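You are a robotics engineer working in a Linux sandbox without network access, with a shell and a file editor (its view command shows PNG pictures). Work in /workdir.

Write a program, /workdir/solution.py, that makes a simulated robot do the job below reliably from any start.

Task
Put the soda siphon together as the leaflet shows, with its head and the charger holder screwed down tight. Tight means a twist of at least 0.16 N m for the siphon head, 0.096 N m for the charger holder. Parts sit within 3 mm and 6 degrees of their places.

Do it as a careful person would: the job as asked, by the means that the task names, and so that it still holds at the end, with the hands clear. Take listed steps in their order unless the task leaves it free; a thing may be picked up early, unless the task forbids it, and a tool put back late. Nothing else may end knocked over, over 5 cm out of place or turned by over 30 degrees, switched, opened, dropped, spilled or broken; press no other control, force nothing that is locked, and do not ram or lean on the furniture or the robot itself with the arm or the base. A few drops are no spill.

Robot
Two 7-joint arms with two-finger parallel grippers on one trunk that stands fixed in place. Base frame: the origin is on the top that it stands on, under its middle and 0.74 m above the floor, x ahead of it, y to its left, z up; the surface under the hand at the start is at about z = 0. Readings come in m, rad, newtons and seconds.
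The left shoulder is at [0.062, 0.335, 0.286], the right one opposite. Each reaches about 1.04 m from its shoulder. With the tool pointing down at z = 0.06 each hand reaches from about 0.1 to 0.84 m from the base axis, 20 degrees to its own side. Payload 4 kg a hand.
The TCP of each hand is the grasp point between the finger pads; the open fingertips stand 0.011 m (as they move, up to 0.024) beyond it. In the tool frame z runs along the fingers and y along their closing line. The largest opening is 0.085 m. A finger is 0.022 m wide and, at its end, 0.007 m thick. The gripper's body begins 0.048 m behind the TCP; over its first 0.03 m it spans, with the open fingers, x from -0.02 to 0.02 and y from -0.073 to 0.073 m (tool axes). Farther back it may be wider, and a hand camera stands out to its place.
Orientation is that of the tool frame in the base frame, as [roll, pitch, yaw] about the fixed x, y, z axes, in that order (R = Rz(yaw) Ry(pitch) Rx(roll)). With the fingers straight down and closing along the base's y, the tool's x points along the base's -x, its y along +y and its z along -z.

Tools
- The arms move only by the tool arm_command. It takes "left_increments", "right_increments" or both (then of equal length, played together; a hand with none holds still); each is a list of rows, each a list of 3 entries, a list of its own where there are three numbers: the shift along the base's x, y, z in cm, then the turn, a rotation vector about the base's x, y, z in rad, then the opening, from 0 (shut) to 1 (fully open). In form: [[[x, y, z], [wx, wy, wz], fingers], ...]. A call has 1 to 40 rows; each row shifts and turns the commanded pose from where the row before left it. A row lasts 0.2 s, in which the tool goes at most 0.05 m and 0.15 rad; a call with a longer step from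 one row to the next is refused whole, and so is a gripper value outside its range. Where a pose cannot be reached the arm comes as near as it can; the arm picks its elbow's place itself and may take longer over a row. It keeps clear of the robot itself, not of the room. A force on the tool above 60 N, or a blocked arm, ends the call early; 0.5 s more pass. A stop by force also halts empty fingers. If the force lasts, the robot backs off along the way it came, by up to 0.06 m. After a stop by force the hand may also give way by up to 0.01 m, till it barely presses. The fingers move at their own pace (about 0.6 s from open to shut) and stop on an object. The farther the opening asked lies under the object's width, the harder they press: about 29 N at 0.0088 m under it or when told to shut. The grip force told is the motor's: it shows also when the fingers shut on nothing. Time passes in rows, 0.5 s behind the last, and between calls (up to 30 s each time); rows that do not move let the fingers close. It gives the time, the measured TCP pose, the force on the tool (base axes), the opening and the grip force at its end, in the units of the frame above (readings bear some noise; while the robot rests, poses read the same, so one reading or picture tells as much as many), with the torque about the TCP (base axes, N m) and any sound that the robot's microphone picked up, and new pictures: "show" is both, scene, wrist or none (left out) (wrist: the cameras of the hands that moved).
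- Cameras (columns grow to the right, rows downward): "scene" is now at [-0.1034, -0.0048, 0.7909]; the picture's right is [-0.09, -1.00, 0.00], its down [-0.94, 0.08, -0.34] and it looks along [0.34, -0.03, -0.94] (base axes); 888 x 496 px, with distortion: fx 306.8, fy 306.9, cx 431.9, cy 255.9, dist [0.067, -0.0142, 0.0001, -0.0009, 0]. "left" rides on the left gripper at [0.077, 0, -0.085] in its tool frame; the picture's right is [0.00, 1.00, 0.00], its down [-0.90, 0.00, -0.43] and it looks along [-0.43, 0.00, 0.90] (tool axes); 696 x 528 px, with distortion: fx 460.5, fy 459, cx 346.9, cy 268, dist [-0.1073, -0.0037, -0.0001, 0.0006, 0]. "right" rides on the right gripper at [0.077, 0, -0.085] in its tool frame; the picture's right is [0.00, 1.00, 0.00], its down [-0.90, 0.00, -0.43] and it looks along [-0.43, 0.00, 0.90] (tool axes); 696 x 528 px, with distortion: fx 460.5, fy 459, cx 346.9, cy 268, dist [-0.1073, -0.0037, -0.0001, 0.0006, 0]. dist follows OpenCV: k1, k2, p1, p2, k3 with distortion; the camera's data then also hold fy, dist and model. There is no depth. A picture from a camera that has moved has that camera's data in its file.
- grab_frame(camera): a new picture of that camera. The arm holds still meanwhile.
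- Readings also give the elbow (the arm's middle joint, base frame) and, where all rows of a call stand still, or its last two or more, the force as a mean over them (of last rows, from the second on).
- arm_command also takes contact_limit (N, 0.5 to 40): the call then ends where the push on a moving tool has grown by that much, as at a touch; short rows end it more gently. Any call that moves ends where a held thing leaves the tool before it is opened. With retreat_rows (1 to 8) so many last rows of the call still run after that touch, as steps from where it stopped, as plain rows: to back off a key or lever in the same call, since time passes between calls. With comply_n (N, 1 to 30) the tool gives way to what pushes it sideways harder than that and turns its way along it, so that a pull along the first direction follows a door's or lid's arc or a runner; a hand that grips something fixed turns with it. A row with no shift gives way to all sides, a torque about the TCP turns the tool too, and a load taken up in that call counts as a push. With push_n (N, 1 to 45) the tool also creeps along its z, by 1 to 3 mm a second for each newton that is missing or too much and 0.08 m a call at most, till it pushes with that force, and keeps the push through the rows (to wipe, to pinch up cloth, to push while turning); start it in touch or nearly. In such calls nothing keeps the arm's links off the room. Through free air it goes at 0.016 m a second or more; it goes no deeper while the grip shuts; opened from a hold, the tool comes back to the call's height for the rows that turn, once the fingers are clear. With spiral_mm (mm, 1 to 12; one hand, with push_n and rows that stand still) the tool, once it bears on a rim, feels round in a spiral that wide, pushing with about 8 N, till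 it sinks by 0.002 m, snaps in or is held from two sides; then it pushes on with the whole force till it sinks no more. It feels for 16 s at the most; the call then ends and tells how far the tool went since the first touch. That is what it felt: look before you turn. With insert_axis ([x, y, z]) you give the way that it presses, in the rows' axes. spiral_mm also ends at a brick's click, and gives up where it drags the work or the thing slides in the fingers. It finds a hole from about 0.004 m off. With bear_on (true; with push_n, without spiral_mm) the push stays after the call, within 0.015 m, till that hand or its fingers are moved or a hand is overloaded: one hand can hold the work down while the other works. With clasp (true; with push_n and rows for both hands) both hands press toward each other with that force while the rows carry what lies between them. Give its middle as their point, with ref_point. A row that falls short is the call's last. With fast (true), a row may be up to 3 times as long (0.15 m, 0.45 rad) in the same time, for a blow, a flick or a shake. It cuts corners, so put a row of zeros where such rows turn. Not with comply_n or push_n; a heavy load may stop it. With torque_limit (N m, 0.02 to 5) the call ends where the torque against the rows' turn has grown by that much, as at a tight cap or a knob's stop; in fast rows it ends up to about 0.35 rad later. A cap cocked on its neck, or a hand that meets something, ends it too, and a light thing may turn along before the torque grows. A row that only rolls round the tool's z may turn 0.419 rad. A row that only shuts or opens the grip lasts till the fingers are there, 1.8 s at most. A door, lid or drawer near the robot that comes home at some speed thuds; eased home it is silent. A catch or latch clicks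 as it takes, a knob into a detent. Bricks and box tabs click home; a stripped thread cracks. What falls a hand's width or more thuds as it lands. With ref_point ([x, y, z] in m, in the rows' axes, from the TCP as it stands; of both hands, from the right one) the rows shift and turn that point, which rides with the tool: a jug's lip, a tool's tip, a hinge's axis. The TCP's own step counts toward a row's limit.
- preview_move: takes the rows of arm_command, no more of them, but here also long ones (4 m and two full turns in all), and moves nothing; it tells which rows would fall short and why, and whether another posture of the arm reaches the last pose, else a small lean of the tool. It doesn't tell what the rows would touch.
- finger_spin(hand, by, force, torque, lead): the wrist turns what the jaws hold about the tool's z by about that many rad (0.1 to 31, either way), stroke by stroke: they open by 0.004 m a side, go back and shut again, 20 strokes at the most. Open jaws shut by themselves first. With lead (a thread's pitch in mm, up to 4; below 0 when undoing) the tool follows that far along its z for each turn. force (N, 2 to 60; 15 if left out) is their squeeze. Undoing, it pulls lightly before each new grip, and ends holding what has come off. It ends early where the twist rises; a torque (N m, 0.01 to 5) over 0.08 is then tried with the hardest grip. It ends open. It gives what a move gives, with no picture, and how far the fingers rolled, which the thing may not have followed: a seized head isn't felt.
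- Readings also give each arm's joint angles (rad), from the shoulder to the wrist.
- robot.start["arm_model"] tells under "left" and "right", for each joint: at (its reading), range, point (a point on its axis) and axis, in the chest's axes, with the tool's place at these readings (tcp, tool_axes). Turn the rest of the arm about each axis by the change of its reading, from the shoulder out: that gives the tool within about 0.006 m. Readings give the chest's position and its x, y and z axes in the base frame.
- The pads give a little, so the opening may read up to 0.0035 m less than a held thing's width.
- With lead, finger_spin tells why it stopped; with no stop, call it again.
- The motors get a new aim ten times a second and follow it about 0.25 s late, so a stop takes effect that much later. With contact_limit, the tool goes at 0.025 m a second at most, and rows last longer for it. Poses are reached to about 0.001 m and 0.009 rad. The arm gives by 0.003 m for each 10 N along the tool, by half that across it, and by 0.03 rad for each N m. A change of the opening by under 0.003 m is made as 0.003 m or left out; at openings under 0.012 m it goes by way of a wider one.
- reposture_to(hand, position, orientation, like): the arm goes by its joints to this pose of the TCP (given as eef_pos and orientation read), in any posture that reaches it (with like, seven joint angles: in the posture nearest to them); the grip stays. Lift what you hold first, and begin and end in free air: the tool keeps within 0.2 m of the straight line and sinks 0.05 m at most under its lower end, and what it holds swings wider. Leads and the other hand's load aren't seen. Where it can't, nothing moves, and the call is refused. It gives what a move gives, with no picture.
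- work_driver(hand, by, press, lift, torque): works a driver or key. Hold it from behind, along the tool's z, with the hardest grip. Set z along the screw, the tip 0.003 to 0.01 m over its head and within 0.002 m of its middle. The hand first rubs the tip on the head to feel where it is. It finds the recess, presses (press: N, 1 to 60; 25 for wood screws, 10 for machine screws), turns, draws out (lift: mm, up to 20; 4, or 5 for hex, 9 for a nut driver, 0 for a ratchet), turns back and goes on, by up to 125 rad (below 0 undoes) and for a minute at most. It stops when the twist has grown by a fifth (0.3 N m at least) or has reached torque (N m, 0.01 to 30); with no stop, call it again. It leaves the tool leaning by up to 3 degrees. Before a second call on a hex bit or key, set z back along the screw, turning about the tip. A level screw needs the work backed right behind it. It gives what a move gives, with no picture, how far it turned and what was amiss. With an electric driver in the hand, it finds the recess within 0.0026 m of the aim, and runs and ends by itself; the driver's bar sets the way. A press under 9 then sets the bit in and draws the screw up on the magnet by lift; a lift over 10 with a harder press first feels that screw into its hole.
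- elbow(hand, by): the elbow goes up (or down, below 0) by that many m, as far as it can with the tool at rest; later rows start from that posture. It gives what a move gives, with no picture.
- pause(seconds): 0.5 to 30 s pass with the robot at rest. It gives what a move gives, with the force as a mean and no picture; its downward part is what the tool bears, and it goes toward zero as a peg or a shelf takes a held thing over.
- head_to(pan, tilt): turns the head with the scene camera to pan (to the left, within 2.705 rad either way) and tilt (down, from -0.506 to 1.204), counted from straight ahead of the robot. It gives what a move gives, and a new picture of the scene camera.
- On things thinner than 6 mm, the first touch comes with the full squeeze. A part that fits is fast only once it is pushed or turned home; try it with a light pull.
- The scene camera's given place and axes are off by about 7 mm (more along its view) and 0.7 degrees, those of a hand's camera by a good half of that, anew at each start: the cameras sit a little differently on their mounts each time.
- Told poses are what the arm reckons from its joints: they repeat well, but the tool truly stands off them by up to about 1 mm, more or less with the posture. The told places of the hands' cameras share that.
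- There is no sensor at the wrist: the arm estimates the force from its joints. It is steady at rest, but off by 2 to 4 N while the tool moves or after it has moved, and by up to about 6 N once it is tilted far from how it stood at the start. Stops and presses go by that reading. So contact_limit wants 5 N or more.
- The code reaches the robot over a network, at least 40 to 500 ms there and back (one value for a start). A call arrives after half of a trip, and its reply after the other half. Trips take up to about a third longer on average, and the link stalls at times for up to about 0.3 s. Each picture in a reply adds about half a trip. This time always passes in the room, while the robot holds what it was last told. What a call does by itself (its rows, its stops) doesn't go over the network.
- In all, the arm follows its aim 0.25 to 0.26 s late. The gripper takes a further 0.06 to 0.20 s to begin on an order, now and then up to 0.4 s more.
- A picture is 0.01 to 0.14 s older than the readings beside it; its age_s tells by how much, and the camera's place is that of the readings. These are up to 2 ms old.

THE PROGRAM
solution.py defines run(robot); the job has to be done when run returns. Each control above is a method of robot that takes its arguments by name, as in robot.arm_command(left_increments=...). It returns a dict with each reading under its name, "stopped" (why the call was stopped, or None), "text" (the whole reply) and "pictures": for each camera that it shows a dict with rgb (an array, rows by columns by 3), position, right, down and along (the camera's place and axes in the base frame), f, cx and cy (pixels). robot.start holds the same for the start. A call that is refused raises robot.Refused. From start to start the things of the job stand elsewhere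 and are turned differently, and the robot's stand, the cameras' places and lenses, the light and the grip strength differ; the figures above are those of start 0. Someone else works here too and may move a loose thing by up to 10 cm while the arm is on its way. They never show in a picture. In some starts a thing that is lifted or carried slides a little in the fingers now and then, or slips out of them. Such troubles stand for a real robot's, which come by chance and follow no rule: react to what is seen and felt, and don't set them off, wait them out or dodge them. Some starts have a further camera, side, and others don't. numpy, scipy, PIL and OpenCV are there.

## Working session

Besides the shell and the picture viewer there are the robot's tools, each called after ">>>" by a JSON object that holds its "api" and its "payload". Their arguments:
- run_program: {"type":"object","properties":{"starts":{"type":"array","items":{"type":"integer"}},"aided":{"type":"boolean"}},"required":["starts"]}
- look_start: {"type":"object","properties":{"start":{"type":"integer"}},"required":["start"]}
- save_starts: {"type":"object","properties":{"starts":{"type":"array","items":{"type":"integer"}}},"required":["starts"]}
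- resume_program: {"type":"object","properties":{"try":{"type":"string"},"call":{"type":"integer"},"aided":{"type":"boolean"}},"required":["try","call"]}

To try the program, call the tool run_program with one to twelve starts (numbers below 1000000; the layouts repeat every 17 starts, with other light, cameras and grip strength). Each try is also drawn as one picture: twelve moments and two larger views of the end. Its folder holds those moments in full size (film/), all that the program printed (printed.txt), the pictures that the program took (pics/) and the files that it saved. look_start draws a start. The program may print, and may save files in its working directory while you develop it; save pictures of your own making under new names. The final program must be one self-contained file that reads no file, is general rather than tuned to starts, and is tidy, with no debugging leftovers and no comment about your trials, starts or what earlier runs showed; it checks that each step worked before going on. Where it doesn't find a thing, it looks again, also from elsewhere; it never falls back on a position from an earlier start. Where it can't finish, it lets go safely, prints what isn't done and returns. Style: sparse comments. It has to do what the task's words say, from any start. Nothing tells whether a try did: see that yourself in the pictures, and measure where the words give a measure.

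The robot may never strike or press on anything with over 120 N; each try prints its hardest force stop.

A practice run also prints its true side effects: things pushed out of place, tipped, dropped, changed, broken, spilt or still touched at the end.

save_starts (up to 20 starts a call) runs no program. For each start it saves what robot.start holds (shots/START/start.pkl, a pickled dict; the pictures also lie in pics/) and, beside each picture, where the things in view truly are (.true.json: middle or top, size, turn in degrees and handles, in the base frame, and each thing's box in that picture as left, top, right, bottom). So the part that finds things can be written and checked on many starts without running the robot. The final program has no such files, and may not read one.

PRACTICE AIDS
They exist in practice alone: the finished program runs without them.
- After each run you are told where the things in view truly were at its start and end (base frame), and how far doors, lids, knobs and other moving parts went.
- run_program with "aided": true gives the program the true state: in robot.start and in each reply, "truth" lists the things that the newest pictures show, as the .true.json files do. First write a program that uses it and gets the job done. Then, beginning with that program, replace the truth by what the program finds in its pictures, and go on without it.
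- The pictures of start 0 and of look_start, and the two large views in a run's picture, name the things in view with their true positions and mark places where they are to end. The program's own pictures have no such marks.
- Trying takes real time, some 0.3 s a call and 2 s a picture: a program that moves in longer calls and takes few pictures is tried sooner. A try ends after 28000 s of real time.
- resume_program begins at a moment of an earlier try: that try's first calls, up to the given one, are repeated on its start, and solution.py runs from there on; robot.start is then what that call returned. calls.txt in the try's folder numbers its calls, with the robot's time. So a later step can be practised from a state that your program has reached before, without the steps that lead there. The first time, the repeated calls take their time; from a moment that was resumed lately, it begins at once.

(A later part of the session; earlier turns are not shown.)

```bash
cd /workdir; cat src/50_fit.py src/60_find.py
```

```text
# ---------------------------------------------------------------- fitting shapes to pictures

def sample(image, uv):
    flat = np.ascontiguousarray(uv.reshape(-1, uv.shape[-2], 2), np.float32)
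    values = cv2.remap(image, flat, None, cv2.INTER_LINEAR, borderMode=cv2.BORDER_REPLICATE)
    return values.reshape(uv.shape[:-1] + image.shape[2:])


def told_eye(picture):
    axes = np.column_stack([picture['right'], picture['down'], picture['along']])
    return Pose(picture['position'], Rotation.from_matrix(axes).as_matrix())


class Shot:
    """A picture, where it was taken from, and what of the robot blocks the view."""

    def __init__(self, picture, eye, screen=Shape(), tool=None):
        self.eye, self.screen, self.tool, self.gains = eye, screen, tool, np.ones(3, np.float32)
        self.focal = np.array([picture['f'], picture.get('fy', picture['f'])])
        self.centre = np.array([picture['cx'], picture['cy']])
        self.dist = np.array(picture.get('dist', np.zeros(5)), float)
        self.rgb = cv2.GaussianBlur(picture['rgb'].astype(np.float32), (0, 0), 0.7)
        self.size = np.array(self.rgb.shape[1::-1])
        self.tones = self.rgb @ np.array([[0.3, 0.5, 0.2], [1.2, -1.2, 0], [-0.5, -0.5, 1]], np.float32).T
        self.cache = {}

    def within(self, frame):
        """The same picture with its geometry in another frame."""
        other = copy.copy(self)
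        other.eye, other.screen = frame.inv() @ self.eye, self.screen.at(frame.inv())
        return other

    def project(self, points):
        local = self.eye.unmap(points)
        xy = local[..., :2] / np.maximum(local[..., 2:], 0.005)
        r2 = (xy ** 2).sum(axis=-1, keepdims=True)
        k1, k2, p1, p2, k3 = self.dist
        skewed = 2 * xy * (xy @ np.array([p2, p1]))[..., None] + r2 * [p2, p1]
        bent = np.minimum(r2, 2.0 if k1 < 0 else 4.0)
        return (xy * (1 + bent * (k1 + bent * (k2 + bent * k3))) + skewed * (r2 < 4)) * self.focal + self.centre

    def rays(self, uv):
        matrix = np.array([[self.focal[0], 0, self.centre[0]], [0, self.focal[1], self.centre[1]], [0, 0, 1]])
        xy = cv2.undistortPoints(np.asarray(uv, float).reshape(-1, 1, 2), matrix, self.dist)[:, 0]
        return unit(np.c_[xy, np.ones(len(xy))] @ self.eye.R.T)

    def on_level(self, uv, z):
        rays = self.rays(uv)
        return self.eye.p + rays * ((z - self.eye.p[2]) / np.minimum(rays[:, 2:], -0.05))

    def pixel_size(self, point):
        return np.linalg.norm(point - self.eye.p) / self.focal[0]

    def shows(self, points, others=Shape(), border=4):
        uv = self.project(points)
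        seen = ((uv > border) & (uv < self.size - 1 - border)).all(axis=1) & (self.eye.unmap(points)[:, 2] > 0.02)
        seen[seen] = ~(self.screen + others).hides(self.eye.p, points[seen])
        return seen

    def outline(self, shape, middle, others=Shape(), pixels=4):
        """Visible outline points of a shape, their pixels and normals, and the share of the outline in view."""
        points, tangents = shape.outline(self.eye.p, pixels * self.pixel_size(middle))
        apart = np.unique(np.round(self.project(points) / (0.6 * pixels)) @ [1, 1e5], return_index=True)[1]
        seen = self.shows(points[apart], others)
        points, tangents = points[apart][seen], tangents[apart][seen]
        uv = self.project(points)
        normals = unit(self.project(points + 1e-4 * tangents) - uv)[:, ::-1] * [1, -1]
        return points, uv, normals, seen.mean() if len(seen) else 0.0

    def edges(self, uv, normals, reach):
        """For each point the offset of the likeliest edge along its normal, and that edge's strength from 0 to 1."""
        steps = np.arange(-np.ceil(2 * reach) - 2, np.ceil(2 * reach) + 2.1, 0.5)
        line = uv[:, None] + steps[:, None] * normals[:, None]
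        side = (normals[:, ::-1] * [1, -1])[:, None]
        tones = sum(sample(self.tones, line + k * side) for k in (-1.2, 0, 1.2)) / 3
        slope = np.linalg.norm(tones[:, 2:] - tones[:, :-2], axis=-1)
        before, at, after = slope[:, :-2], slope[:, 1:-1], slope[:, 2:]
        strength = at ** 2 / (at ** 2 + (3 + 0.04 * tones[:, 2:-2, 0]) ** 2) * ((at > before) & (at >= after))
        offset = steps[2:-2] + 0.25 * (before - after) / np.minimum(before - 2 * at + after, -1e-6) * (strength > 0)
        best = (strength * np.exp(-0.5 * (offset / reach) ** 2)).argmax(axis=1)
        return offset[np.arange(len(uv)), best], strength[np.arange(len(uv)), best]


class Fit:
    """A pose, how well the pictures bear it out (0 to 1), and the share of the outline that was in view."""

    def __init__(self, pose, support=0.0, seen=0.0, slip=()):
        self.pose, self.support, self.seen, self.slip, self.colour = pose, support, seen, slip, 0.0

    @property
    def merit(self):
        return self.support + 0.2 * self.colour + 0.2 * min(self.seen, 0.8) - 0.1


def nudged(pose, pivot, twist):
    return pose.turned(turn(twist[3:6]), pivot).shifted(twist[:3])


def fit(shapes, pose, middle, shots, prior=None, others=Shape(), reaches=(5, 3, 2, 1.2, 1.2), play=0.0003):
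    """Moves a shape (or one shape per shot) till its outline lies on edges. Each camera may be off by `play`."""
    shapes = shapes if isinstance(shapes, list) else [shapes] * len(shots)
    slip, support, seen = np.zeros((len(shots), 2)), 0.0, 0.0
    for reach in reaches:
        pivot = pose.map(middle)
        rows, misses, weights, seen = [], [], [], 0.0
        for i, (shot, shape) in enumerate(zip(shots, shapes)):
            points, uv, normals, share = shot.outline(shape.at(pose), pivot, others)
            if len(points) < 6:
                continue
            seen = max(seen, share)
            offset, strength = shot.edges(uv + slip[i], normals, reach)
            pull = np.stack([((shot.project(points + 1e-5 * axis) - uv) * normals).sum(axis=1) / 1e-5 for axis in np.eye(3)], axis=1)
            row = np.zeros((len(points), 6 + slip.size))
            row[:, :3], row[:, 3:6], row[:, 6 + 2 * i:8 + 2 * i] = pull, np.cross(points - pivot, pull), normals
            rows.append(row)
            misses.append(offset)
            weights.append(np.c_[strength, np.full(len(points), min(1, 60 / len(points)))])
        if not rows:
            return Fit(pose)
        A, miss, (strength, thinning) = np.vstack(rows), np.concatenate(misses), np.vstack(weights).T
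        firm = np.repeat(np.array([shot.pixel_size(pivot) for shot in shots]) / (play if len(shots) > 1 else 1e-6), 2)
        B, b = np.diag(np.r_[np.full(3, 100.0), np.full(3, 4.0), firm]), np.r_[np.zeros(6), -firm * slip.ravel()]
        if prior is not None:
            now = prior(pose)
            change = np.stack([(prior(nudged(pose, pivot, 1e-5 * axis)) - now) / 1e-5 for axis in np.eye(6)], axis=1)
            B, b = np.vstack([B, np.c_[change, np.zeros((len(now), slip.size))]]), np.r_[b, -now]
        step = np.zeros(A.shape[1])
        for scale in (1.0, 0.6, 0.4, 0.4):
            weight = 4 * strength * thinning / (1 + ((miss - A @ step) / (scale * reach)) ** 2) ** 2
            step = np.linalg.solve(A.T @ (weight[:, None] * A) + B.T @ B, A.T @ (weight * miss) + B.T @ b)
        pose, slip = nudged(pose, pivot, step), slip + step[6:].reshape(-1, 2)
        support = float(np.mean(strength * np.exp(-0.5 * (miss - A @ step) ** 2)))
    return Fit(pose, support, seen, slip)


class Wire:
    """Straight edges that hide nothing."""
    middle, bound = np.zeros(3), 0.0

    def __init__(self, ends):
        self.ends = np.array(ends, float)

    def outline(self, eye, spacing):
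        counts = np.maximum(2, (np.linalg.norm(self.ends[:, 1] - self.ends[:, 0], axis=1) / spacing).astype(int))
        points = [np.linspace(a, b, n) for (a, b), n in zip(self.ends, counts)]
        return np.vstack(points), np.repeat(unit(self.ends[:, 1] - self.ends[:, 0]), counts, axis=0)


# Edges of a finger pad in mm: along the tool's x, outward from the pad's face, and from the fingertip.
PAD_EDGES = np.array([
    [(-6, 0, 0), (6, 0, 0)],
    [(-11, 0, -5), (-11, 0, -24)],
    [(10, 1.8, -1.95), (10, 6.3, -1.95)],
    [(11, 6.6, -4), (11, 6.6, -35)],
    [(11, 1.5, -4), (11, 1.5, -35)],
    [(7, 13.5, -10), (7, 13.5, -28)],
    [(11, 2, -37.5), (11, 6.8, -37.5)],
]) / 1000


def pad_wire(opening):
    edges = PAD_EDGES if opening > 0.02 else PAD_EDGES[[2, 3, 5, 6]]
    edges = edges + [0, opening / 2, fingertip(opening)]
    return Shape(Wire(np.vstack([edges, edges * [1, -1, 1]])))


def finger_screen(opening):
    """What the fingers hide from the hand's camera, in the tool frame."""
    y, tip = opening / 2, fingertip(opening)
    boxes = [((-0.0118, y - 0.0006, tip - 0.04), (0.0118, y + 0.008, tip + 0.001)),
             ((-0.008, y, tip - 0.04), (0.008, y + 0.0155, tip - 0.005)),
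             ((-0.015, y + 0.001, -0.07), (0.015, y + 0.022, tip - 0.036)),
             ((-0.012, y + 0.01, -0.08), (0.012, y + 0.04, tip - 0.043)),
             ((-0.012, y + 0.02, -0.08), (0.012, y + 0.07, tip - 0.055))]
    return Shape(*[Block(np.array(low) * flip, np.array(high) * flip) for low, high in boxes for flip in ([1, 1, 1], [1, -1, 1])])


def calibrate(pictures, openings):
    """The camera's true place on the hand, from the finger pads that it sees."""
    shots, wires = [Shot(picture, MOUNT) for picture in pictures], [pad_wire(opening) for opening in openings]
    grid = np.stack(np.meshgrid(np.arange(-40, 41, 1.5), np.arange(-40, 41, 1.5)), axis=-1).reshape(-1, 2)
    fits = []
    for depth in np.arange(-0.016, 0.0161, 0.0016):
        pose = Pose(depth * unit(-MOUNT.p), np.eye(3))
        outlines = [shot.outline(wire.at(pose), pose.p, pixels=6) for shot, wire in zip(shots, wires)]
        score = sum(edge_match(shot, uv + grid[:, None], normals) for shot, (_, uv, normals, _) in zip(shots, outlines))
        shift = grid[score.argmax()] / shots[0].focal * MOUNT.unmap(pose.p)[2]
        fits.append(fit(wires, pose.shifted(MOUNT.R[:, :2] @ shift), np.zeros(3), shots, lambda p: rotvec(p.R) / 0.004,
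                        reaches=(3, 2, 2, 1.2, 1.2, 1.2), play=0.00003))
    best = max(fits, key=lambda found: found.support)
    return best.pose.inv() @ MOUNT, best.support


def edge_match(shot, outlines, normals, blur=0.8):
    """How well each of many like outlines (in pixels) lies on edges of its own direction."""
    if blur not in shot.cache:
        dx, dy = (cv2.Sobel(shot.tones, cv2.CV_32F, *order) / 8 for order in ((1, 0), (0, 1)))
        xx, xy, yy = (dx * dx).sum(axis=2), (dx * dy).sum(axis=2), (dy * dy).sum(axis=2)
        grain = np.dstack([xx - yy, 2 * xy]) / (xx + yy + (3 + 0.04 * shot.tones[..., 0]) ** 2)[..., None]
        shot.cache[blur] = cv2.GaussianBlur(grain, (0, 0), blur)
    grain = sample(shot.cache[blur], outlines)
    match = grain[..., 0] * (normals[:, 0] ** 2 - normals[:, 1] ** 2) + grain[..., 1] * 2 * normals[:, 0] * normals[:, 1]
    return np.maximum(match, 0).mean(axis=1)


def slide_search(shot, shape, pose, middle, slides, others, pixels=6, blur=1.8):
    """The shift, of those given, that lays a shape's outline best on edges: its score and the shifted pose."""
    points, uv, normals, share = shot.outline(shape.at(pose), pose.map(middle), others, pixels)
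    if share < 0.25 or len(uv) < 8:
        return 0.0, pose
    drift = np.stack([(shot.project(points + 0.005 * axis) - shot.project(points - 0.005 * axis)) / 0.01 for axis in np.eye(3)])
    score = edge_match(shot, uv + np.tensordot(slides, drift, 1), normals, blur)
    return score.max() * share ** 0.3, pose.shifted(slides[score.argmax()])


def register(shot, shape, middle, others, span):
    """Shifts a picture, by up to `span` at the shape, so that its edges lie on the shape's outline."""
    _, uv, normals, _ = shot.outline(shape, middle, others, 6)
    if len(uv) > 20:
        shifts = lattice(EAST, NORTH, span / shot.pixel_size(middle), 1.0)[:, :2]
        shot.centre = shot.centre + shifts[edge_match(shot, uv + shifts[:, None], normals, 1.2).argmax()]


def near(pose, point, shift, tilt):
    """A prior for the fit: a point of the shape and its axes stay about where they are."""
    return lambda p: np.r_[(p.map(point) - pose.map(point)) / shift, rotvec(p.R @ pose.R.T) / tilt]


def lattice(a, b, span, step):
    steps = np.linspace(-span, span, 2 * int(span / step) + 1)
    return (steps[:, None, None] * a + steps[:, None] * b).reshape(-1, 3)


# ---------------------------------------------------------------- finding things

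# Hue from and to, saturation from and to, brightness from and to.
COLOURS = {
    'red': (-25, 12, 0.32, 2, 0.1, 2), 'orange': (10, 29, 0.34, 2, 0.15, 2), 'brass': (30, 80, 0.33, 2, 0.12, 2),
    'blue': (200, 245, 0.28, 2, 0.15, 2), 'green': (72, 195, 0.06, 0.4, 0.1, 2), 'white': (-99, 399, -1, 0.15, 0.5, 2),
    'steel': (-99, 399, -1, 0.22, 0.15, 2), 'dark': (-99, 399, -1, 0.25, -1, 0.55),
}
BOARD_TINT = np.array([0.86, 1.0, 0.88])
SEARCH_ORDER = (BOTTLE, HEAD, TUBE, SEAL, CHARGER, COLLAR, SLEEVE, HOLDER)


def colour_map(shot, colour):
    if colour not in shot.cache:
        hsv = cv2.cvtColor(shot.rgb * shot.gains / 255, cv2.COLOR_RGB2HSV)
        hsv[..., 0] = (hsv[..., 0] + 60) % 360 - 60
        low, high = np.reshape(COLOURS[colour], (3, 2)).T
        inside = np.clip(np.minimum(hsv - low, high - hsv) / [8, 0.1, 0.2] + 0.5, 0, 1).prod(axis=2)
        glare = shot.rgb[..., 1] > 238
        if colour in ('white', 'steel', 'dark'):
            inside *= 1 - 0.8 * colour_map(shot, 'green') * ~glare
        if colour == 'brass':
            inside = np.maximum(inside, 0.5 * glare)
        shot.cache[colour] = inside.astype(np.float32)
    return shot.cache[colour]


def colour_match(shot, kind, pose, others=Shape()):
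    points, normals, colours = kind.skin
    points = pose.map(points)
    seen = (unit(shot.eye.p - points) * (normals @ pose.R.T)).sum(axis=1) > 0.3
    seen[seen] = shot.shows(points[seen], others + kind.shape.at(pose))
    shares = [sample(colour_map(shot, colour), shot.project(points[seen & (colours == colour)])).mean()
              for colour in set(colours) if (seen & (colours == colour)).sum() > max(5, 0.08 * seen.sum())]
    return float(np.mean(shares)) if shares else 0.0


def standing_out(shot):
    """How much each pixel differs from the surface around it."""
    if 'out' not in shot.cache:
        small = cv2.resize(shot.rgb, None, fx=0.25, fy=0.25, interpolation=cv2.INTER_AREA).astype(np.uint8)
        ground = cv2.resize(cv2.medianBlur(small, 31), tuple(shot.size)).astype(np.float32)
        shot.cache['out'] = np.tanh(np.abs(np.log((shot.rgb + 20) / (ground + 20))).max(axis=2) / 0.3)
    return shot.cache['out']


def find_board(shot):
    """The work board's pose from a picture that shows most of it."""
    green = cv2.morphologyEx((colour_map(shot, 'green') > 0.4).astype(np.uint8), cv2.MORPH_OPEN, np.ones((3, 3), np.uint8))
    grid = lattice(EAST, NORTH, 0.9, 0.004) + BOARD_TOP * UP
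    side = round(np.sqrt(len(grid)))
    vote = (sample(green.astype(np.float32), shot.project(grid).reshape(side, side, 2)) - 0.35) * shot.shows(grid).reshape(side, side)
    score = cv2.blur(vote, tuple(np.round(2 * BOARD.half[[1, 0]] / 0.004).astype(int)))
    return Pose(grid[score.argmax()] * [1, 1, 0], np.eye(3)) if score.max() > 0.15 else None


class Bench:
    """What is known of the work place: the loose parts, and those on the bottle in its frame."""

    def __init__(self, board, frame):
        self.board, self.frame = board, frame
        self.loose, self.mounted = {}, {}

    def pose(self, kind):
        return self.loose[BOTTLE] @ self.mounted[kind] if kind in self.mounted else self.loose[kind]

    def shape(self, kind):
        return sum((part.shape.at(pose) for part, pose in self.mounted.items() if kind is BOTTLE), kind.shape)

    def floor(self):
        return Shape(TABLE, (BOARD, self.board))

    def fixtures(self):
        return self.frame + (SURROUNDS + STANDS).at(self.board)

    def things(self, *without):
        kinds = [*self.loose, *(self.mounted if BOTTLE in self.loose and BOTTLE not in without else ())]
        return sum((kind.shape.at(self.pose(kind)) for kind in kinds if kind not in without), Shape())

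    def clutter(self, *without):
        return self.fixtures() + self.things(*without)

    def room(self, *without):
        return self.floor() + self.clutter(*without)

    def off_board(self, points):
        return box_distance(np.abs(self.board.unmap(points)[..., :2]) - BOARD.half[:2])

    def level(self, points):
        return BOARD_TOP * (self.off_board(points) < 0)

    def on_edge(self, kind, pose):
        off = self.off_board(pose.map(kind.hull))
        return off.min() < 0.003 and off.max() > -0.003

    def fit_board(self, shots, reaches):
        x, y = BOARD.half[:2]
        corners = np.array([(x, y, BOARD_TOP), (-x, y, BOARD_TOP), (-x, -y, BOARD_TOP), (x, -y, BOARD_TOP)])
        rim = Shape(Wire(np.stack([corners, np.roll(corners, 1, axis=0)], axis=1)))
        found = fit(rim, self.board, np.zeros(3), shots, lambda p: np.r_[p.p[2], p.axis[:2]] / 1e-5, self.frame, reaches, 0.001)
        if found.support > 0.15:
            self.board = found.pose

    def white_balance(self, shots):
        points = self.board.map(lattice(0.14 * EAST, 0.38 * NORTH, 1, 0.05) + BOARD_TOP * UP)
        seen = [(shot, points[shot.shows(points, self.frame)]) for shot in shots]
        rgb = np.vstack([BOARD_TINT] + [sample(shot.rgb, shot.project(part)) for shot, part in seen if len(part)])
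        return np.clip(BOARD_TINT / np.median(rgb / np.maximum(rgb[:, 1:2], 1), axis=0), 0.8, 1.25).astype(np.float32)

    def settled(self, kind, pose):
        """The pose that a part sinks to where it lies across the board's edge."""
        for _ in range(3):
            middle, points = pose.map(kind.body.middle), pose.map(kind.hull)
            arm = points - middle
            best = linprog([1, 0, 0], np.c_[-np.ones(len(arm)), -arm[:, 1], arm[:, 0]], points[:, 2] - self.level(points),
                           bounds=[(None, None), (-0.15, 0.15), (-0.15, 0.15)]).x
            pose = nudged(pose, middle, np.r_[0, 0, best, 0])
        return pose

    def resting(self, kind, pose):
        """A prior for the fit: the part touches the table or the board and is inclined as it is now."""
        floor, rise, edge = self.floor(), pose.axis[2], self.on_edge(kind, pose)
        if pose.map(kind.hull)[:, 2].min() > 0.03:
            return near(pose, kind.body.middle, 0.003, 0.1)

        def prior(p):
            points = p.map(kind.hull)
            touch = floor.distance(points[points[:, 2] < 0.03 + points[:, 2].min()], 1.0).min() / 0.0008
            if abs(rise) < 0.7:
                return np.r_[touch, (p.axis[2] - rise) / (0.25 if edge else 0.05)]
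            return np.r_[touch, p.axis[:2] / (0.25 if edge else 0.03 if kind is TUBE else 0.006)]
        return prior

    def refit(self, kind, pose, shots, reaches=(6, 4, 3, 2, 1.2, 1.2)):
        others = self.clutter(kind)
        found = fit(self.shape(kind), pose, kind.body.middle, shots, self.resting(kind, pose), others, reaches, 0.0006)
        found.colour = max(colour_match(shot, kind, found.pose, others) for shot in shots)
        return found

    def resolve(self, kind, pose, shots):
        """Fits a loose part from a rough pose, trying the ways of lying that look alike."""
        middle, starts = pose.map(kind.body.middle), [pose]
        if kind in (HOLDER, SLEEVE, CHARGER) and abs(pose.axis[2]) < 0.7:
            starts.append(pose.turned(turn(np.pi * UP), middle))
        if kind is HEAD:
            starts += [pose.turned(turn(roll * pose.axis), middle) for roll in (-0.35, 0.35, np.pi - 0.7, np.pi, np.pi + 0.7)]
        if self.on_edge(kind, pose):
            starts += [self.settled(kind, start) for start in starts[:2]]
        if kind.ring:
            starts += [Pose(middle - kind.body.middle, np.eye(3)).turned(turn(0.3 * heading(a)), middle) for a in np.arange(4) * np.pi / 2]
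        return max((self.refit(kind, start, shots) for start in starts), key=lambda found: found.merit)

    def track(self, kind, shot, earlier=()):
        """Follows a loose part from its last known pose. Returns how far it has moved, or None if it isn't there."""
        pose = self.loose[kind]
        middle = pose.map(kind.body.middle)
        slides = lattice(EAST, NORTH, 0.008, 2 * shot.pixel_size(middle))
        near = slide_search(shot, self.shape(kind), pose, kind.body.middle, slides, self.clutter(kind))[1]
        found = max((self.resolve(kind, start, [shot]) for start in (pose, near)), key=lambda found: found.merit)
        if not self.credible(kind, found, 0.3):
            return None
        moved = np.linalg.norm(found.pose.map(kind.body.middle) - middle)
        if earlier and moved < 0.005:
            both = self.refit(kind, found.pose, [shot, *earlier], (3, 2, 1.2, 1.2))
            found = both if both.support > found.support - 0.08 else found
        self.loose[kind] = found.pose
        return moved

    def locate(self, shots):
        """Fits the bottle with all that is on it to close pictures, and shifts the later ones to agree with the first."""
        before, shape, others, top = self.loose[BOTTLE], self.shape(BOTTLE), self.clutter(BOTTLE), BOTTLE.height * UP

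        def standing(pose):
            return np.r_[(pose.map(top) - before.map(top)) / [0.004, 0.004, 0.001], pose.axis[:2] / 0.005]
        slid = slide_search(shots[0], shape, before, top, lattice(EAST, NORTH, 0.007, 0.0005), others, blur=1.2)[1]
        found = max((fit(shape, start, top, shots[:1], standing, others) for start in (before, slid)), key=lambda found: found.support)
        if len(shots) > 1:
            start = found.pose if found.support > 0.3 else before
            register(shots[1], shape.at(start), start.map(top), others, 0.006)
            found = fit(shape, start, top, shots, standing, others, (3, 2, 1.2, 1.2), np.array([1e-6, 0.002]))
            shots[1].centre = shots[1].centre + (found.slip[1] if found.seen else 0)
        if found.support > 0.3:
            self.loose[BOTTLE] = found.pose
        return found.support > 0.3

    def inspect(self, kind, shots, rises=(0,), spins=(0,), play=0.001, tilt=0.02):
        """Fits a part that is on the bottle, trying it at several heights and turns."""
        pose, others, middle = self.pose(kind), self.clutter(kind), kind.body.middle
        starts = [(pose @ Pose(rise * UP, turn(spin * UP))) for rise in rises for spin in spins]
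        if len(starts) > 3:
            starts.sort(key=lambda start: -sum(slide_search(shot, kind.shape, start, middle, np.zeros((1, 3)), others, 4, 2.5)[0] for shot in shots))
        fits = [fit(kind.shape, start, middle, shots, near(start, middle, [play, play, 0.003], [tilt, tilt, 0.2]), others, play=1e-5)
                for start in starts[:5]]
        return max(fits, key=lambda found: found.support)

    def seeds(self, shot, kind):
        """Pixels where the part's colour stands out over the open table."""
        width, height = shot.size
        uv = np.dstack(np.meshgrid(np.arange(4, width, 8), np.arange(4, height, 8))).astype(float)
        points = shot.on_level(uv.reshape(-1, 2), 0.1 if kind in (BOTTLE, TUBE) else 0.02)
        free = (points[:, 0] > -0.15) & (np.abs(points[:, 1]) < 0.85) & shot.shows(points, self.clutter(kind), border=0)
        mask = cv2.resize(free.reshape(uv.shape[:2]).astype(np.float32), (width, height))
        pixels = np.clip(0.6 * kind.radius * shot.focal[0] / shot.eye.p[2], 2, 30)
        heat = cv2.GaussianBlur(colour_map(shot, kind.colour) * standing_out(shot) * mask, (0, 0), pixels)
        found = []
        while len(found) < 5 and heat.max() > 0.05:
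            found.append(np.unravel_index(heat.argmax(), heat.shape)[::-1])
            cv2.circle(heat, tuple(map(int, found[-1])), int(3.5 * pixels), 0, -1)
        return np.array(found, float)

    def guesses(self, shot, kind, seed):
        """Resting poses near a seed, each slid over the table to where its outline fits best."""
        others = self.clutter(kind)
        marked = kind.skin[0][kind.skin[2] == kind.colour].mean(axis=0)
        leaning = [turn(0.17 * heading(a)) for a in np.arange(4) * np.pi / 2 if kind is BOTTLE]
        for R in kind.rests + leaning:
            pose = Pose([0, 0, -(kind.hull @ R.T)[:, 2].min()], R)
            spot = shot.on_level(seed, pose.map(marked)[2] + BOARD_TOP / 2)[0]
            pose = pose.shifted((spot - pose.map(marked)) * [1, 1, 0])
            middle = pose.map(kind.body.middle)
            slides = lattice(EAST, NORTH, 0.016 + 0.45 * kind.body.bound, 2.5 * shot.pixel_size(middle))
            slides[:, 2] = self.level(middle + slides) - self.level(middle)
            yield slide_search(shot, self.shape(kind), pose.shifted(self.level(middle) * UP), kind.body.middle, slides, others)

    def candidates(self, kind, shot):
        for seed in self.seeds(shot, kind):
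            ranked = sorted(self.guesses(shot, kind, seed), key=lambda guess: -guess[0])
            tried = [self.refit(kind, pose, [shot]) for score, pose in ranked[:4] if score > 0.1]
            best = max(tried, key=lambda found: found.merit, default=None)
            if best and best.support > 0.3 and best.colour > 0.3:
                yield best.pose

    def credible(self, kind, found, seen):
        room = self.frame + SURROUNDS.at(self.board) + self.things(kind) + (Shape() if kind in (TUBE, CHARGER) else STANDS.at(self.board))
        clear = room.distance(found.pose.map(kind.hull)).min() > -0.005
        return clear and found.support > 0.48 and found.colour > 0.4 and found.seen > seen * (0.7 if kind is TUBE else 1)

    def spot(self, kinds, shots, earlier=(), seen=0.7):
        """Searches pictures for parts, and notes those that all the pictures bear out."""
        for kind in sorted(kinds, key=SEARCH_ORDER.index):
            best, tried = None, []
            for pose in (pose for shot in shots for pose in self.candidates(kind, shot)):
                if any(np.linalg.norm(pose.p - place) < 0.002 for place in tried):
                    continue
                tried.append(pose.p)
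                found = self.resolve(kind, pose, [*shots, *earlier])
                if self.credible(kind, found, seen) and (best is None or found.merit > best.merit):
                    best = found
                    if best.merit > 0.88:
                        break
            if best:
                self.loose[kind] = best.pose
```

```bash
cd /workdir; cat src/70_grasp.py src/80_work.py
```

```text
# ---------------------------------------------------------------- grasps

PAD_HALF = 0.011


class Grasp:
    """The tool's pose on a part: leaning from its axis toward one side, with the fingertips `beyond` past that axis."""

    def __init__(self, kind, side, lean, beyond, spare, band=None):
        self.kind, self.side, self.lean, self.beyond, self.spare = kind, side, lean, beyond, spare
        low, high = kind.band if band is None else band
        self.width = kind.width_at((low + high) / 2)
        out = heading(side) * np.sign(lean or 1)
        along, across = -np.cos(lean) * UP - np.sin(lean) * heading(side), np.cos(lean) * heading(side) - np.sin(lean) * UP
        inset = 0.0015 + PAD_HALF * abs(np.sin(lean))
        tip = (low + inset if abs(lean) < 1.6 else high - inset) * UP - beyond * out
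        self.tool = Pose(tip - fingertip(self.width) * along, frame_about(along, across))
        line = self.tool.unmap(np.linspace(low, high, 25)[:, None] * UP)
        self.contact = (high - low) * np.mean((np.abs(line[:, 0]) < PAD_HALF - 0.001) & (line[:, 2] < fingertip(self.width) - 0.001))

    @property
    def opening(self):
        return min(SPAN, self.width + self.spare)

    @property
    def placeable(self):
        return -0.5 < self.lean < 1.1

    def way(self, pose):
        """The tool's poses on the way in: overhead, near, and on the part."""
        on = pose @ self.tool
        near = on.along(-0.05)
        return [near.shifted(0.07 * UP), near, on]


def grasps(kind, pose, leans=(0, 12, 25, 35, 45, 60, 75, 90, 110, 135, 155, 180)):
    """Grasps that come from above, with the fingers closing about level."""
    upward = np.arctan2(*pose.R[2, 1::-1]) if abs(pose.axis[2]) < 0.99 else 0.0
    for side in upward + np.radians(np.arange(0, 360, 15)):
        for lean in np.radians(sorted({*leans, *(-a for a in leans if a < 180)})):
            along = pose.R @ (np.cos(lean) * UP + np.sin(lean) * heading(side))
            if along[2] > 0.5 and abs(pose.R[2] @ heading(side + np.pi / 2)) < 0.55:
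                for beyond in {0.0, *(round(b * abs(np.sin(lean)), 4) for b in (0.005, 0.011))}:
                    yield from (Grasp(kind, side, lean, beyond, spare) for spare in (0.02, 0.009))


def body_grasps(leans, heights):
    return [Grasp(BOTTLE, side, lean, 0.008, 0.025, (z - 0.0125, z + 0.0125))
            for side in np.radians(np.arange(0, 360, 15)) for lean in np.radians(leans) for z in heights]


def clearance(shape, tools, balls):
    points = np.array([tool.map(balls[:, :3]) for tool in tools])
    return shape.distance(points, 0.08) - balls[:, 3]


def ranked_grasps(bench, kind, options, pose, true=None):
    """Those of the grasps that the hand has room for, with their costs, the best first."""
    options = [grasp for grasp in options if grasp.contact > 0.0035]
    floor, clutter, own = bench.floor(), bench.clutter(kind), bench.shape(kind).at(true or pose)
    ranked = {}
    for spare in {grasp.spare for grasp in options}:
        group = [grasp for grasp in options if grasp.spare == spare]
        ways = [grasp.way(pose) for grasp in group]
        shut, wide = hand_balls(group[0].width + 0.003), hand_balls(group[0].opening)
        slack = np.where(wide[:, 3] > 0, 0.004, 0.0)
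        passing = [[way[2].toward(way[1], share) for way in ways] for share in (0, 0.3, 0.6, 1)]
        passing += [[way[1].toward(way[0], share) for way in ways] for share in (0.5, 1)]
        ground = np.minimum(clearance(floor, passing[0], shut) - slack, clearance(floor, passing[0], wide) - slack).min(axis=1)
        around = np.min([(clearance(clutter, tools, wide) - slack).min(axis=1) for tools in passing], axis=0)
        itself = np.min([clearance(own, passing[0], shut).min(axis=1)] + [clearance(own, tools, wide).min(axis=1) for tools in passing], axis=0)
        for grasp, way, under, beside, on in zip(group, ways, ground, around, itself):
            if under > 0.0005 and beside > 0.002 and on > 0.0005:
                cost = (1.2 * abs(grasp.lean) + 3 * (not grasp.placeable) + 1.2 * abs(way[2].R[2, 1]) + 60 * max(0.014 - beside, 0)
                        + 0.3 * (spare < 0.015) + max(1 - grasp.contact / min(0.018, 0.7 * np.ptp(kind.band)), 0)
                        + 3 * max(0.72 + way[2].axis[2], 0))
                if cost < ranked.get((grasp.side, grasp.lean), (np.inf,))[0]:
                    ranked[grasp.side, grasp.lean] = cost, grasp
    return sorted(ranked.values(), key=lambda entry: entry[0])


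# ---------------------------------------------------------------- looking and handling

Held = namedtuple('Held', 'kind grasp pose')


class Worker:
    """Looks at parts, picks them up and puts them down."""

    def __init__(self, robot):
        self.body = Body(robot)
        self.bench = None
        self.mount = {hand: MOUNT for hand in HANDS}
        self.gains = {}
        self.held = {}
        self.last_seen = {}
        self.failed = []

    def picture(self, camera):
        return self.body.robot.grab_frame(camera=camera)['pictures'][camera]

    def shot(self, camera):
        body, picture = self.body, self.picture(camera)
        eye, screen, tool = told_eye(picture), Shape(), None
        if camera in HANDS:
            tool = eye @ MOUNT.inv()
            eye = tool @ self.mount[camera]
        for hand in HANDS:
            screen += body.screen(hand) + finger_screen(body.opening(hand)).at(tool if hand == camera else body.pose(hand))
        shot = Shot(picture, eye, screen, tool)
        shot.gains = self.gains.get(camera, shot.gains)
        return shot

    def park(self, hand):
        """Parks an arm; if its way is barred, the other one goes first."""
        body, room = self.body, self.bench.room()
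        try:
            body.travel(hand, body.parked(hand), room)
        except Blocked:
            for arm in (OTHER[hand], hand):
                body.travel(arm, body.parked(arm), room)

    def move(self, hand, goal, **options):
        stopped = self.body.line(hand, goal, **options)
        if stopped:
            raise Setback(f'the {hand} hand stopped: {stopped}')

    def penalty(self, hand, tool):
        return sum(1.5 for other, pose in self.failed
                   if hand == other and np.linalg.norm(rotvec(tool.R @ pose.R.T)) < 0.5 and np.linalg.norm(tool.p - pose.p) < 0.06)

    def go(self, plan, alone=True):
        """Travels to where a plan begins. A pose that can't be reached is avoided from then on."""
        try:
            if alone:
                self.park(OTHER[plan.hand])
            self.body.travel(plan.hand, plan.posture, self.bench.room())
        except Setback:
            self.failed.append((plan.hand, plan.way[0]))
            raise

    def free_hands(self):
        return [hand for hand in HANDS if hand not in self.held]

    def viewpoints(self, point, distance, slants, hands, room, blind, dislike=lambda back: 0):
        """Plans that bring a hand's camera to look at a point."""
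        plans = []
        for slant in slants:
            for bearing in np.arange(12) * np.pi / 6 if slant else [0]:
                back = np.cos(slant) * UP + np.sin(slant) * heading(bearing)
                if blind.hides(point + distance * back, (point + 0.15 * distance * back)[None])[0]:
                    continue
                eyes = [Pose(point + distance * back, frame_about(-back, heading(bearing + roll)) @ turn([-0.1, 0, 0]))
                        for roll in np.arange(8) * np.pi / 4]
                tools = [eye @ MOUNT.inv() for eye in eyes]
                for tool, gap in zip(tools, clearance(room, tools, hand_balls(SPAN)).min(axis=1)):
                    cost = 2 * abs(slant - slants[0]) + 1.5 * (1 + tool.axis[2]) + dislike(back)
                    plans += [Plan(cost + self.penalty(hand, tool), hand, [tool]) for hand in hands if gap > 0.03]
        return plans

    def view(self, point, hands, slants=(0, 0.3, 0.6), distance=0.4):
        """Brings one of the hands to look at a point, and returns that hand."""
        room = self.bench.room()
        plan = self.body.choose(self.viewpoints(point, distance, slants, hands, room, self.bench.fixtures()), room)
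        if plan is None:
            raise Setback('no place to look from')
        self.go(plan)
        self.open_wide(plan.hand)
        return plan.hand

    def open_wide(self, hand):
        if self.body.asked[hand] < SPAN:
            self.body.grip(hand, SPAN)

    def calibrate(self, hand):
        pictures, openings = [], []
        for opening in (0.0, 0.04, SPAN):
            openings.append(self.body.grip(hand, opening))
            pictures.append(self.picture(hand))
        mount, support = calibrate(pictures, openings)
        if support > 0.55:
            self.mount[hand] = mount
        return support > 0.55

    def survey(self):
        """Finds the board, calibrates the hands' cameras over it, and looks the table over."""
        for pan in (None, 0.0, 0.4, -0.4):
            if pan is not None:
                self.body.call('head_to', pan=pan, tilt=1.2)
            shot = self.shot('scene')
            board = find_board(shot)
            if board:
                break
        else:
            raise Setback('the work board is not in sight')
        self.bench = bench = Bench(board, self.body.frame)
        bench.fit_board([shot], (8, 5, 3, 2))
        shots = {hand: [] for hand in HANDS}
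        for hand, side in (('left', 1), ('right', -1)):
            for x, y in ((0.0, 0.1), (-0.02, 0.33), (-0.18, 0.3), (-0.18, 0.08)):
                self.view(bench.board.map([x, side * y, 0]), [hand])
                if self.mount[hand] is not MOUNT or self.calibrate(hand):
                    shots[hand].append(self.shot(hand))
            if not shots[hand]:
                raise Setback(f'the {hand} camera does not show the fingers')
        bench.fit_board(shots['left'] + shots['right'], (20, 12, 8, 5, 3, 2, 1.2))
        for hand in HANDS:
            self.gains[hand] = bench.white_balance(shots[hand])
            for shot in shots[hand]:
                shot.gains = self.gains[hand]
        bench.spot(KINDS, shots['left'] + shots['right'])
        bench.surveyed = True

    def missing(self):
        known = (*self.bench.loose, *self.bench.mounted, *(held.kind for held in self.held.values()))
        return [kind for kind in KINDS if kind not in known]

    def find(self, kind):
        """Looks for a missing part from more and more places, beginning where it was last."""
        bench, last = self.bench, self.last_seen.get(kind)
        places = [bench.board.map([x, y, 0]) for y in np.arange(-0.5, 0.51, 0.2) for x in (0.15, -0.05, -0.25)]
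        if last is not None:
            places = [last * [1, 1, 0]] + sorted(places, key=lambda place: np.linalg.norm(place - last))
        for slants, seen in (((0, 0.3, 0.6), 0.7), ((0.6, 0.3), 0.45)):
            for place in places:
                if kind not in self.missing():
                    return
                with suppress(Setback):
                    bench.spot(self.missing(), [self.shot(self.view(place, self.free_hands(), slants))], seen=seen)
        if kind in self.missing():
            raise Setback(f'the {kind.name} is not to be found')

    def forget(self, kind, shot):
        self.last_seen[kind] = self.bench.loose.pop(kind).p
        self.bench.spot([kind], [shot])
        raise Setback(f'the {kind.name} is not where it was')

    def look_at(self, kind, hand, earlier):
        """A new look at a part on the table or on the bottle."""
        bench, shot = self.bench, self.shot(hand)
        if kind in bench.mounted or kind is BOTTLE and bench.mounted:
            if not bench.locate([shot]):
                self.forget(BOTTLE, shot)
        elif bench.track(kind, shot, earlier) is None:
            self.forget(kind, shot)
        earlier.append(shot)

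    def grasp_plans(self, kind, options, hands):
        pose = self.bench.pose(kind)
        return [Plan(cost + self.penalty(hand, grasp.way(pose)[0]), hand, grasp.way(pose), grasp)
                for cost, grasp in ranked_grasps(self.bench, kind, options, pose) for hand in hands]

    def reach(self, kind, plan, alone=True):
        """Brings an open hand to a part, looking at it on the way."""
        bench, hand, grasp, shots = self.bench, plan.hand, plan.grasp, []
        pose = plan.way[-1] @ grasp.tool.inv()
        self.go(plan, alone)
        try:
            for near_by in (False, True):
                self.look_at(kind, hand, shots)
                now = bench.pose(kind)
                if np.linalg.norm(now.map(kind.body.middle) - pose.map(kind.body.middle)) > 0.012 or angle_between(now.axis, pose.axis) > 0.35:
                    raise Setback(f'the {kind.name} has moved')
                if not ranked_grasps(bench, kind, [grasp], now.spun_like(pose), now):
                    raise Setback(f'no room at the {kind.name}')
                _, outside, on = grasp.way(now.spun_like(pose))
                self.move(hand, on.along(-0.025) if near_by else outside, opening=grasp.opening, step=0.025)
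            self.move(hand, on, step=0.004, contact_limit=8)
        except Setback:
            self.failed.append((hand, plan.way[0]))
            self.back_out(plan)
            raise

    def back_out(self, plan):
        body, hand = self.body, plan.hand
        if body.asked[hand] < plan.grasp.opening:
            body.grip(hand, plan.grasp.opening)
        depth = (body.aim[hand].p - plan.way[1].p) @ plan.way[1].axis
        if depth > 0.005:
            body.line(hand, body.aim[hand].along(-depth), step=0.015)

    def squeeze(self, plan):
        grasp = plan.grasp
        width = self.body.grip(plan.hand, grasp.width - (0.007 if grasp.kind is SEAL else 0.009))
        if not self.gripping(plan.hand) or abs(width - grasp.width + 0.0015) > 0.004:
            self.failed.append((plan.hand, plan.way[0]))
            self.back_out(plan)
            raise Setback(f'the fingers missed the {grasp.kind.name}')

    def gripping(self, hand):
        return self.body.reading[hand + '_finger_force'] > 1.5 and self.body.opening(hand) > self.body.asked[hand] + 0.001

    def pick(self, kind):
        """Takes a loose part and lifts it just clear. Returns the hand."""
        bench, body = self.bench, self.body
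        pose = bench.loose[kind]
        options = body_grasps((45, 60, 75, 90), (0.07, 0.105)) if kind is BOTTLE else []
        if kind is not BOTTLE or set(bench.mounted) <= {COLLAR}:
            options += grasps(kind, pose)
        plan = body.choose(self.grasp_plans(kind, options, self.free_hands()), bench.room())
        if plan is None:
            self.last_seen[kind] = bench.loose.pop(kind).p
            raise Setback(f'the {kind.name} is out of reach')
        self.reach(kind, plan)
        hand, on = plan.hand, body.aim[plan.hand]
        self.squeeze(plan)
        pose = bench.loose.pop(kind)
        self.hold(hand, Held(kind, plan.grasp, on.inv() @ pose))
        lift = 0.015 * UP
        if pose.axis[2] > 0.9 and (STANDS.at(bench.board) + bench.things()).distance(pose.map(kind.hull)).min() < 0.001:
            lift = (0.07 if kind is not TUBE else 0.07 + np.clip(pose.p[2], 0, 0.1)) * pose.axis
        self.move(hand, on.shifted(lift), step=0.012)
        self.check_hold(hand, self.shot(hand))
        return hand

    def hold(self, hand, held):
        self.held[hand] = held
        self.body.load[hand] = held.pose.map(held.kind.hull[::max(1, len(held.kind.hull) // 80)])

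    def let_go(self, hand):
        """Opens the fingers and draws the hand back. Returns where the part was."""
        body, held = self.body, self.held.pop(hand)
        pose = body.pose(hand) @ held.pose
        body.load[hand] = np.empty((0, 3))
        self.last_seen[held.kind] = pose.p
        body.grip(hand, held.grasp.width + min(held.grasp.spare, 0.014))
        body.line(hand, body.aim[hand].along(-0.05), step=0.015)
        return pose

    def check_hold(self, hand, shot):
        """Measures how the part sits in the fingers. Returns whether the picture showed it."""
        kind, grasp, before = self.held[hand]
        if not self.gripping(hand):
            raise Setback(f'the {kind.name} has left the fingers')
        others = self.bench.things().at(shot.tool.inv())
        shot, middle, shape = shot.within(shot.tool), kind.body.middle, self.bench.shape(kind)
        grip = grasp.tool.p[2] * UP

        def prior(pose):
            return np.r_[(pose.map(grip) - before.map(grip) * [1, 0, 1]) / [0.002, 0.0003, 0.002], pose.axis[1] / 0.02,
                         rotvec(pose.R @ before.R.T) / 0.1]
        start = before.shifted(-before.map(grip)[1] * NORTH)
        best = fit(shape, start, middle, [shot], prior, others)
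        if best.support < 0.6:
            slides = lattice(EAST, UP, 0.015, 0.0007)
            tries = [slide_search(shot, shape, start.turned(turn(a * NORTH), np.zeros(3)), middle, slides, others)
                     for a in np.arange(-0.8, 0.81, 0.04)]
            for _, pose in sorted(tries, key=lambda entry: -entry[0])[:4]:
                found = fit(shape, pose, middle, [shot], prior, others)
                best = found if found.support > best.support + 0.05 else best
        if best.support > 0.35:
            self.hold(hand, Held(kind, grasp, best.pose))
        return best.support > 0.35

    def resting_places(self, hand, dislike):
        """Plans that carry a held part in straight lines, as low as can be, to a free place on the board."""
        bench, (kind, grasp, held), start = self.bench, self.held[hand], self.body.aim[hand]
        spots = bench.board.map(lattice(0.11 * EAST, 0.33 * NORTH, 1, 0.14) + BOARD_TOP * UP)
        crowding = np.maximum(0.13 - bench.clutter().distance(spots + 0.02 * UP) + kind.body.bound / 2, 0)
        costs = 25 * crowding + dislike(spots)
        now = (start @ held).R
        stances = [(0.0, np.eye(3))] if kind not in (TUBE, CHARGER) else []
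        if kind is HEAD:
            stances += [(1.0, R) for R in kind.lying]
        elif kind is not BOTTLE and not kind.ring:
            stances += [(1.0, kind.lying[0] @ turn((np.pi / 2 - grasp.side + flip) * UP)) for flip in (0, np.pi)]
        plans, floor = [], Shape((BOARD, ORIGIN))
        for extra, R in stances:
            for yaw in np.arange(12) * np.pi / 6:
                part = Pose([0, 0, -(kind.hull @ R.T)[:, 2].min()], turn(yaw * UP) @ R)
                part = part.shifted(-part.map(kind.body.middle) * [1, 1, 0])
                tool, spin = part @ held.inv(), np.linalg.norm(rotvec(part.R @ now.T))
                if tool.axis[2] < 0.1 and clearance(floor, [tool.shifted(BOARD_TOP * UP)], hand_balls(grasp.width)).min() > 0.0003:
                    for i in np.argsort(costs)[:25]:
                        for lift in (0.015, 0.06, 0.12, 0.2):
                            end = tool.shifted(spots[i])
                            way = [start.shifted((lift - 0.015) * UP), end.shifted(lift * UP), end]
                            plans.append(Plan(costs[i] + extra + 0.4 * spin + 10 * lift + 2 * np.linalg.norm(end.p - start.p), hand, way))
        return sorted(plans, key=lambda plan: plan.cost)

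    def put_down(self, hand, dislike=lambda spots: 0):
        bench, body, kind = self.bench, self.body, self.held[hand].kind
        room, clutter, balls = bench.room(), bench.clutter(), body.balls(hand)
        for plan in self.resting_places(hand, dislike):
            high, over, end = plan.way
            across = [high.toward(over, share) for share in np.linspace(0, 1, 13)]
            gaps = clearance(clutter, [*across, end], balls).min(axis=1)
            if (gaps[2:] > 0.012).all() and gaps[1] > min(gaps[0], 0.012) - 0.001 and clearance(bench.floor(), across[1:], balls).min() > 0.003:
                if body.follow(hand, [*across, end, end.along(-0.05)], room, start=body.joints(hand))[0] is not None:
                    break
        else:
            raise Setback(f'no place to put the {kind.name} down')
        self.move(hand, high, step=0.015)
        self.move(hand, over, step=0.015)
        part = end @ self.held[hand].pose
        self.check_hold(hand, self.shot(hand))
        end = part @ self.held[hand].pose.inv()
        self.move(hand, end.shifted(0.008 * UP), step=0.012)
        body.line(hand, end.shifted(-0.001 * UP), step=0.0015, contact_limit=6)
        self.let_go(hand)
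        bench.loose[kind] = part
        body.line(hand, body.aim[hand].shifted(0.06 * UP))
        self.look_at(kind, hand, [])
```

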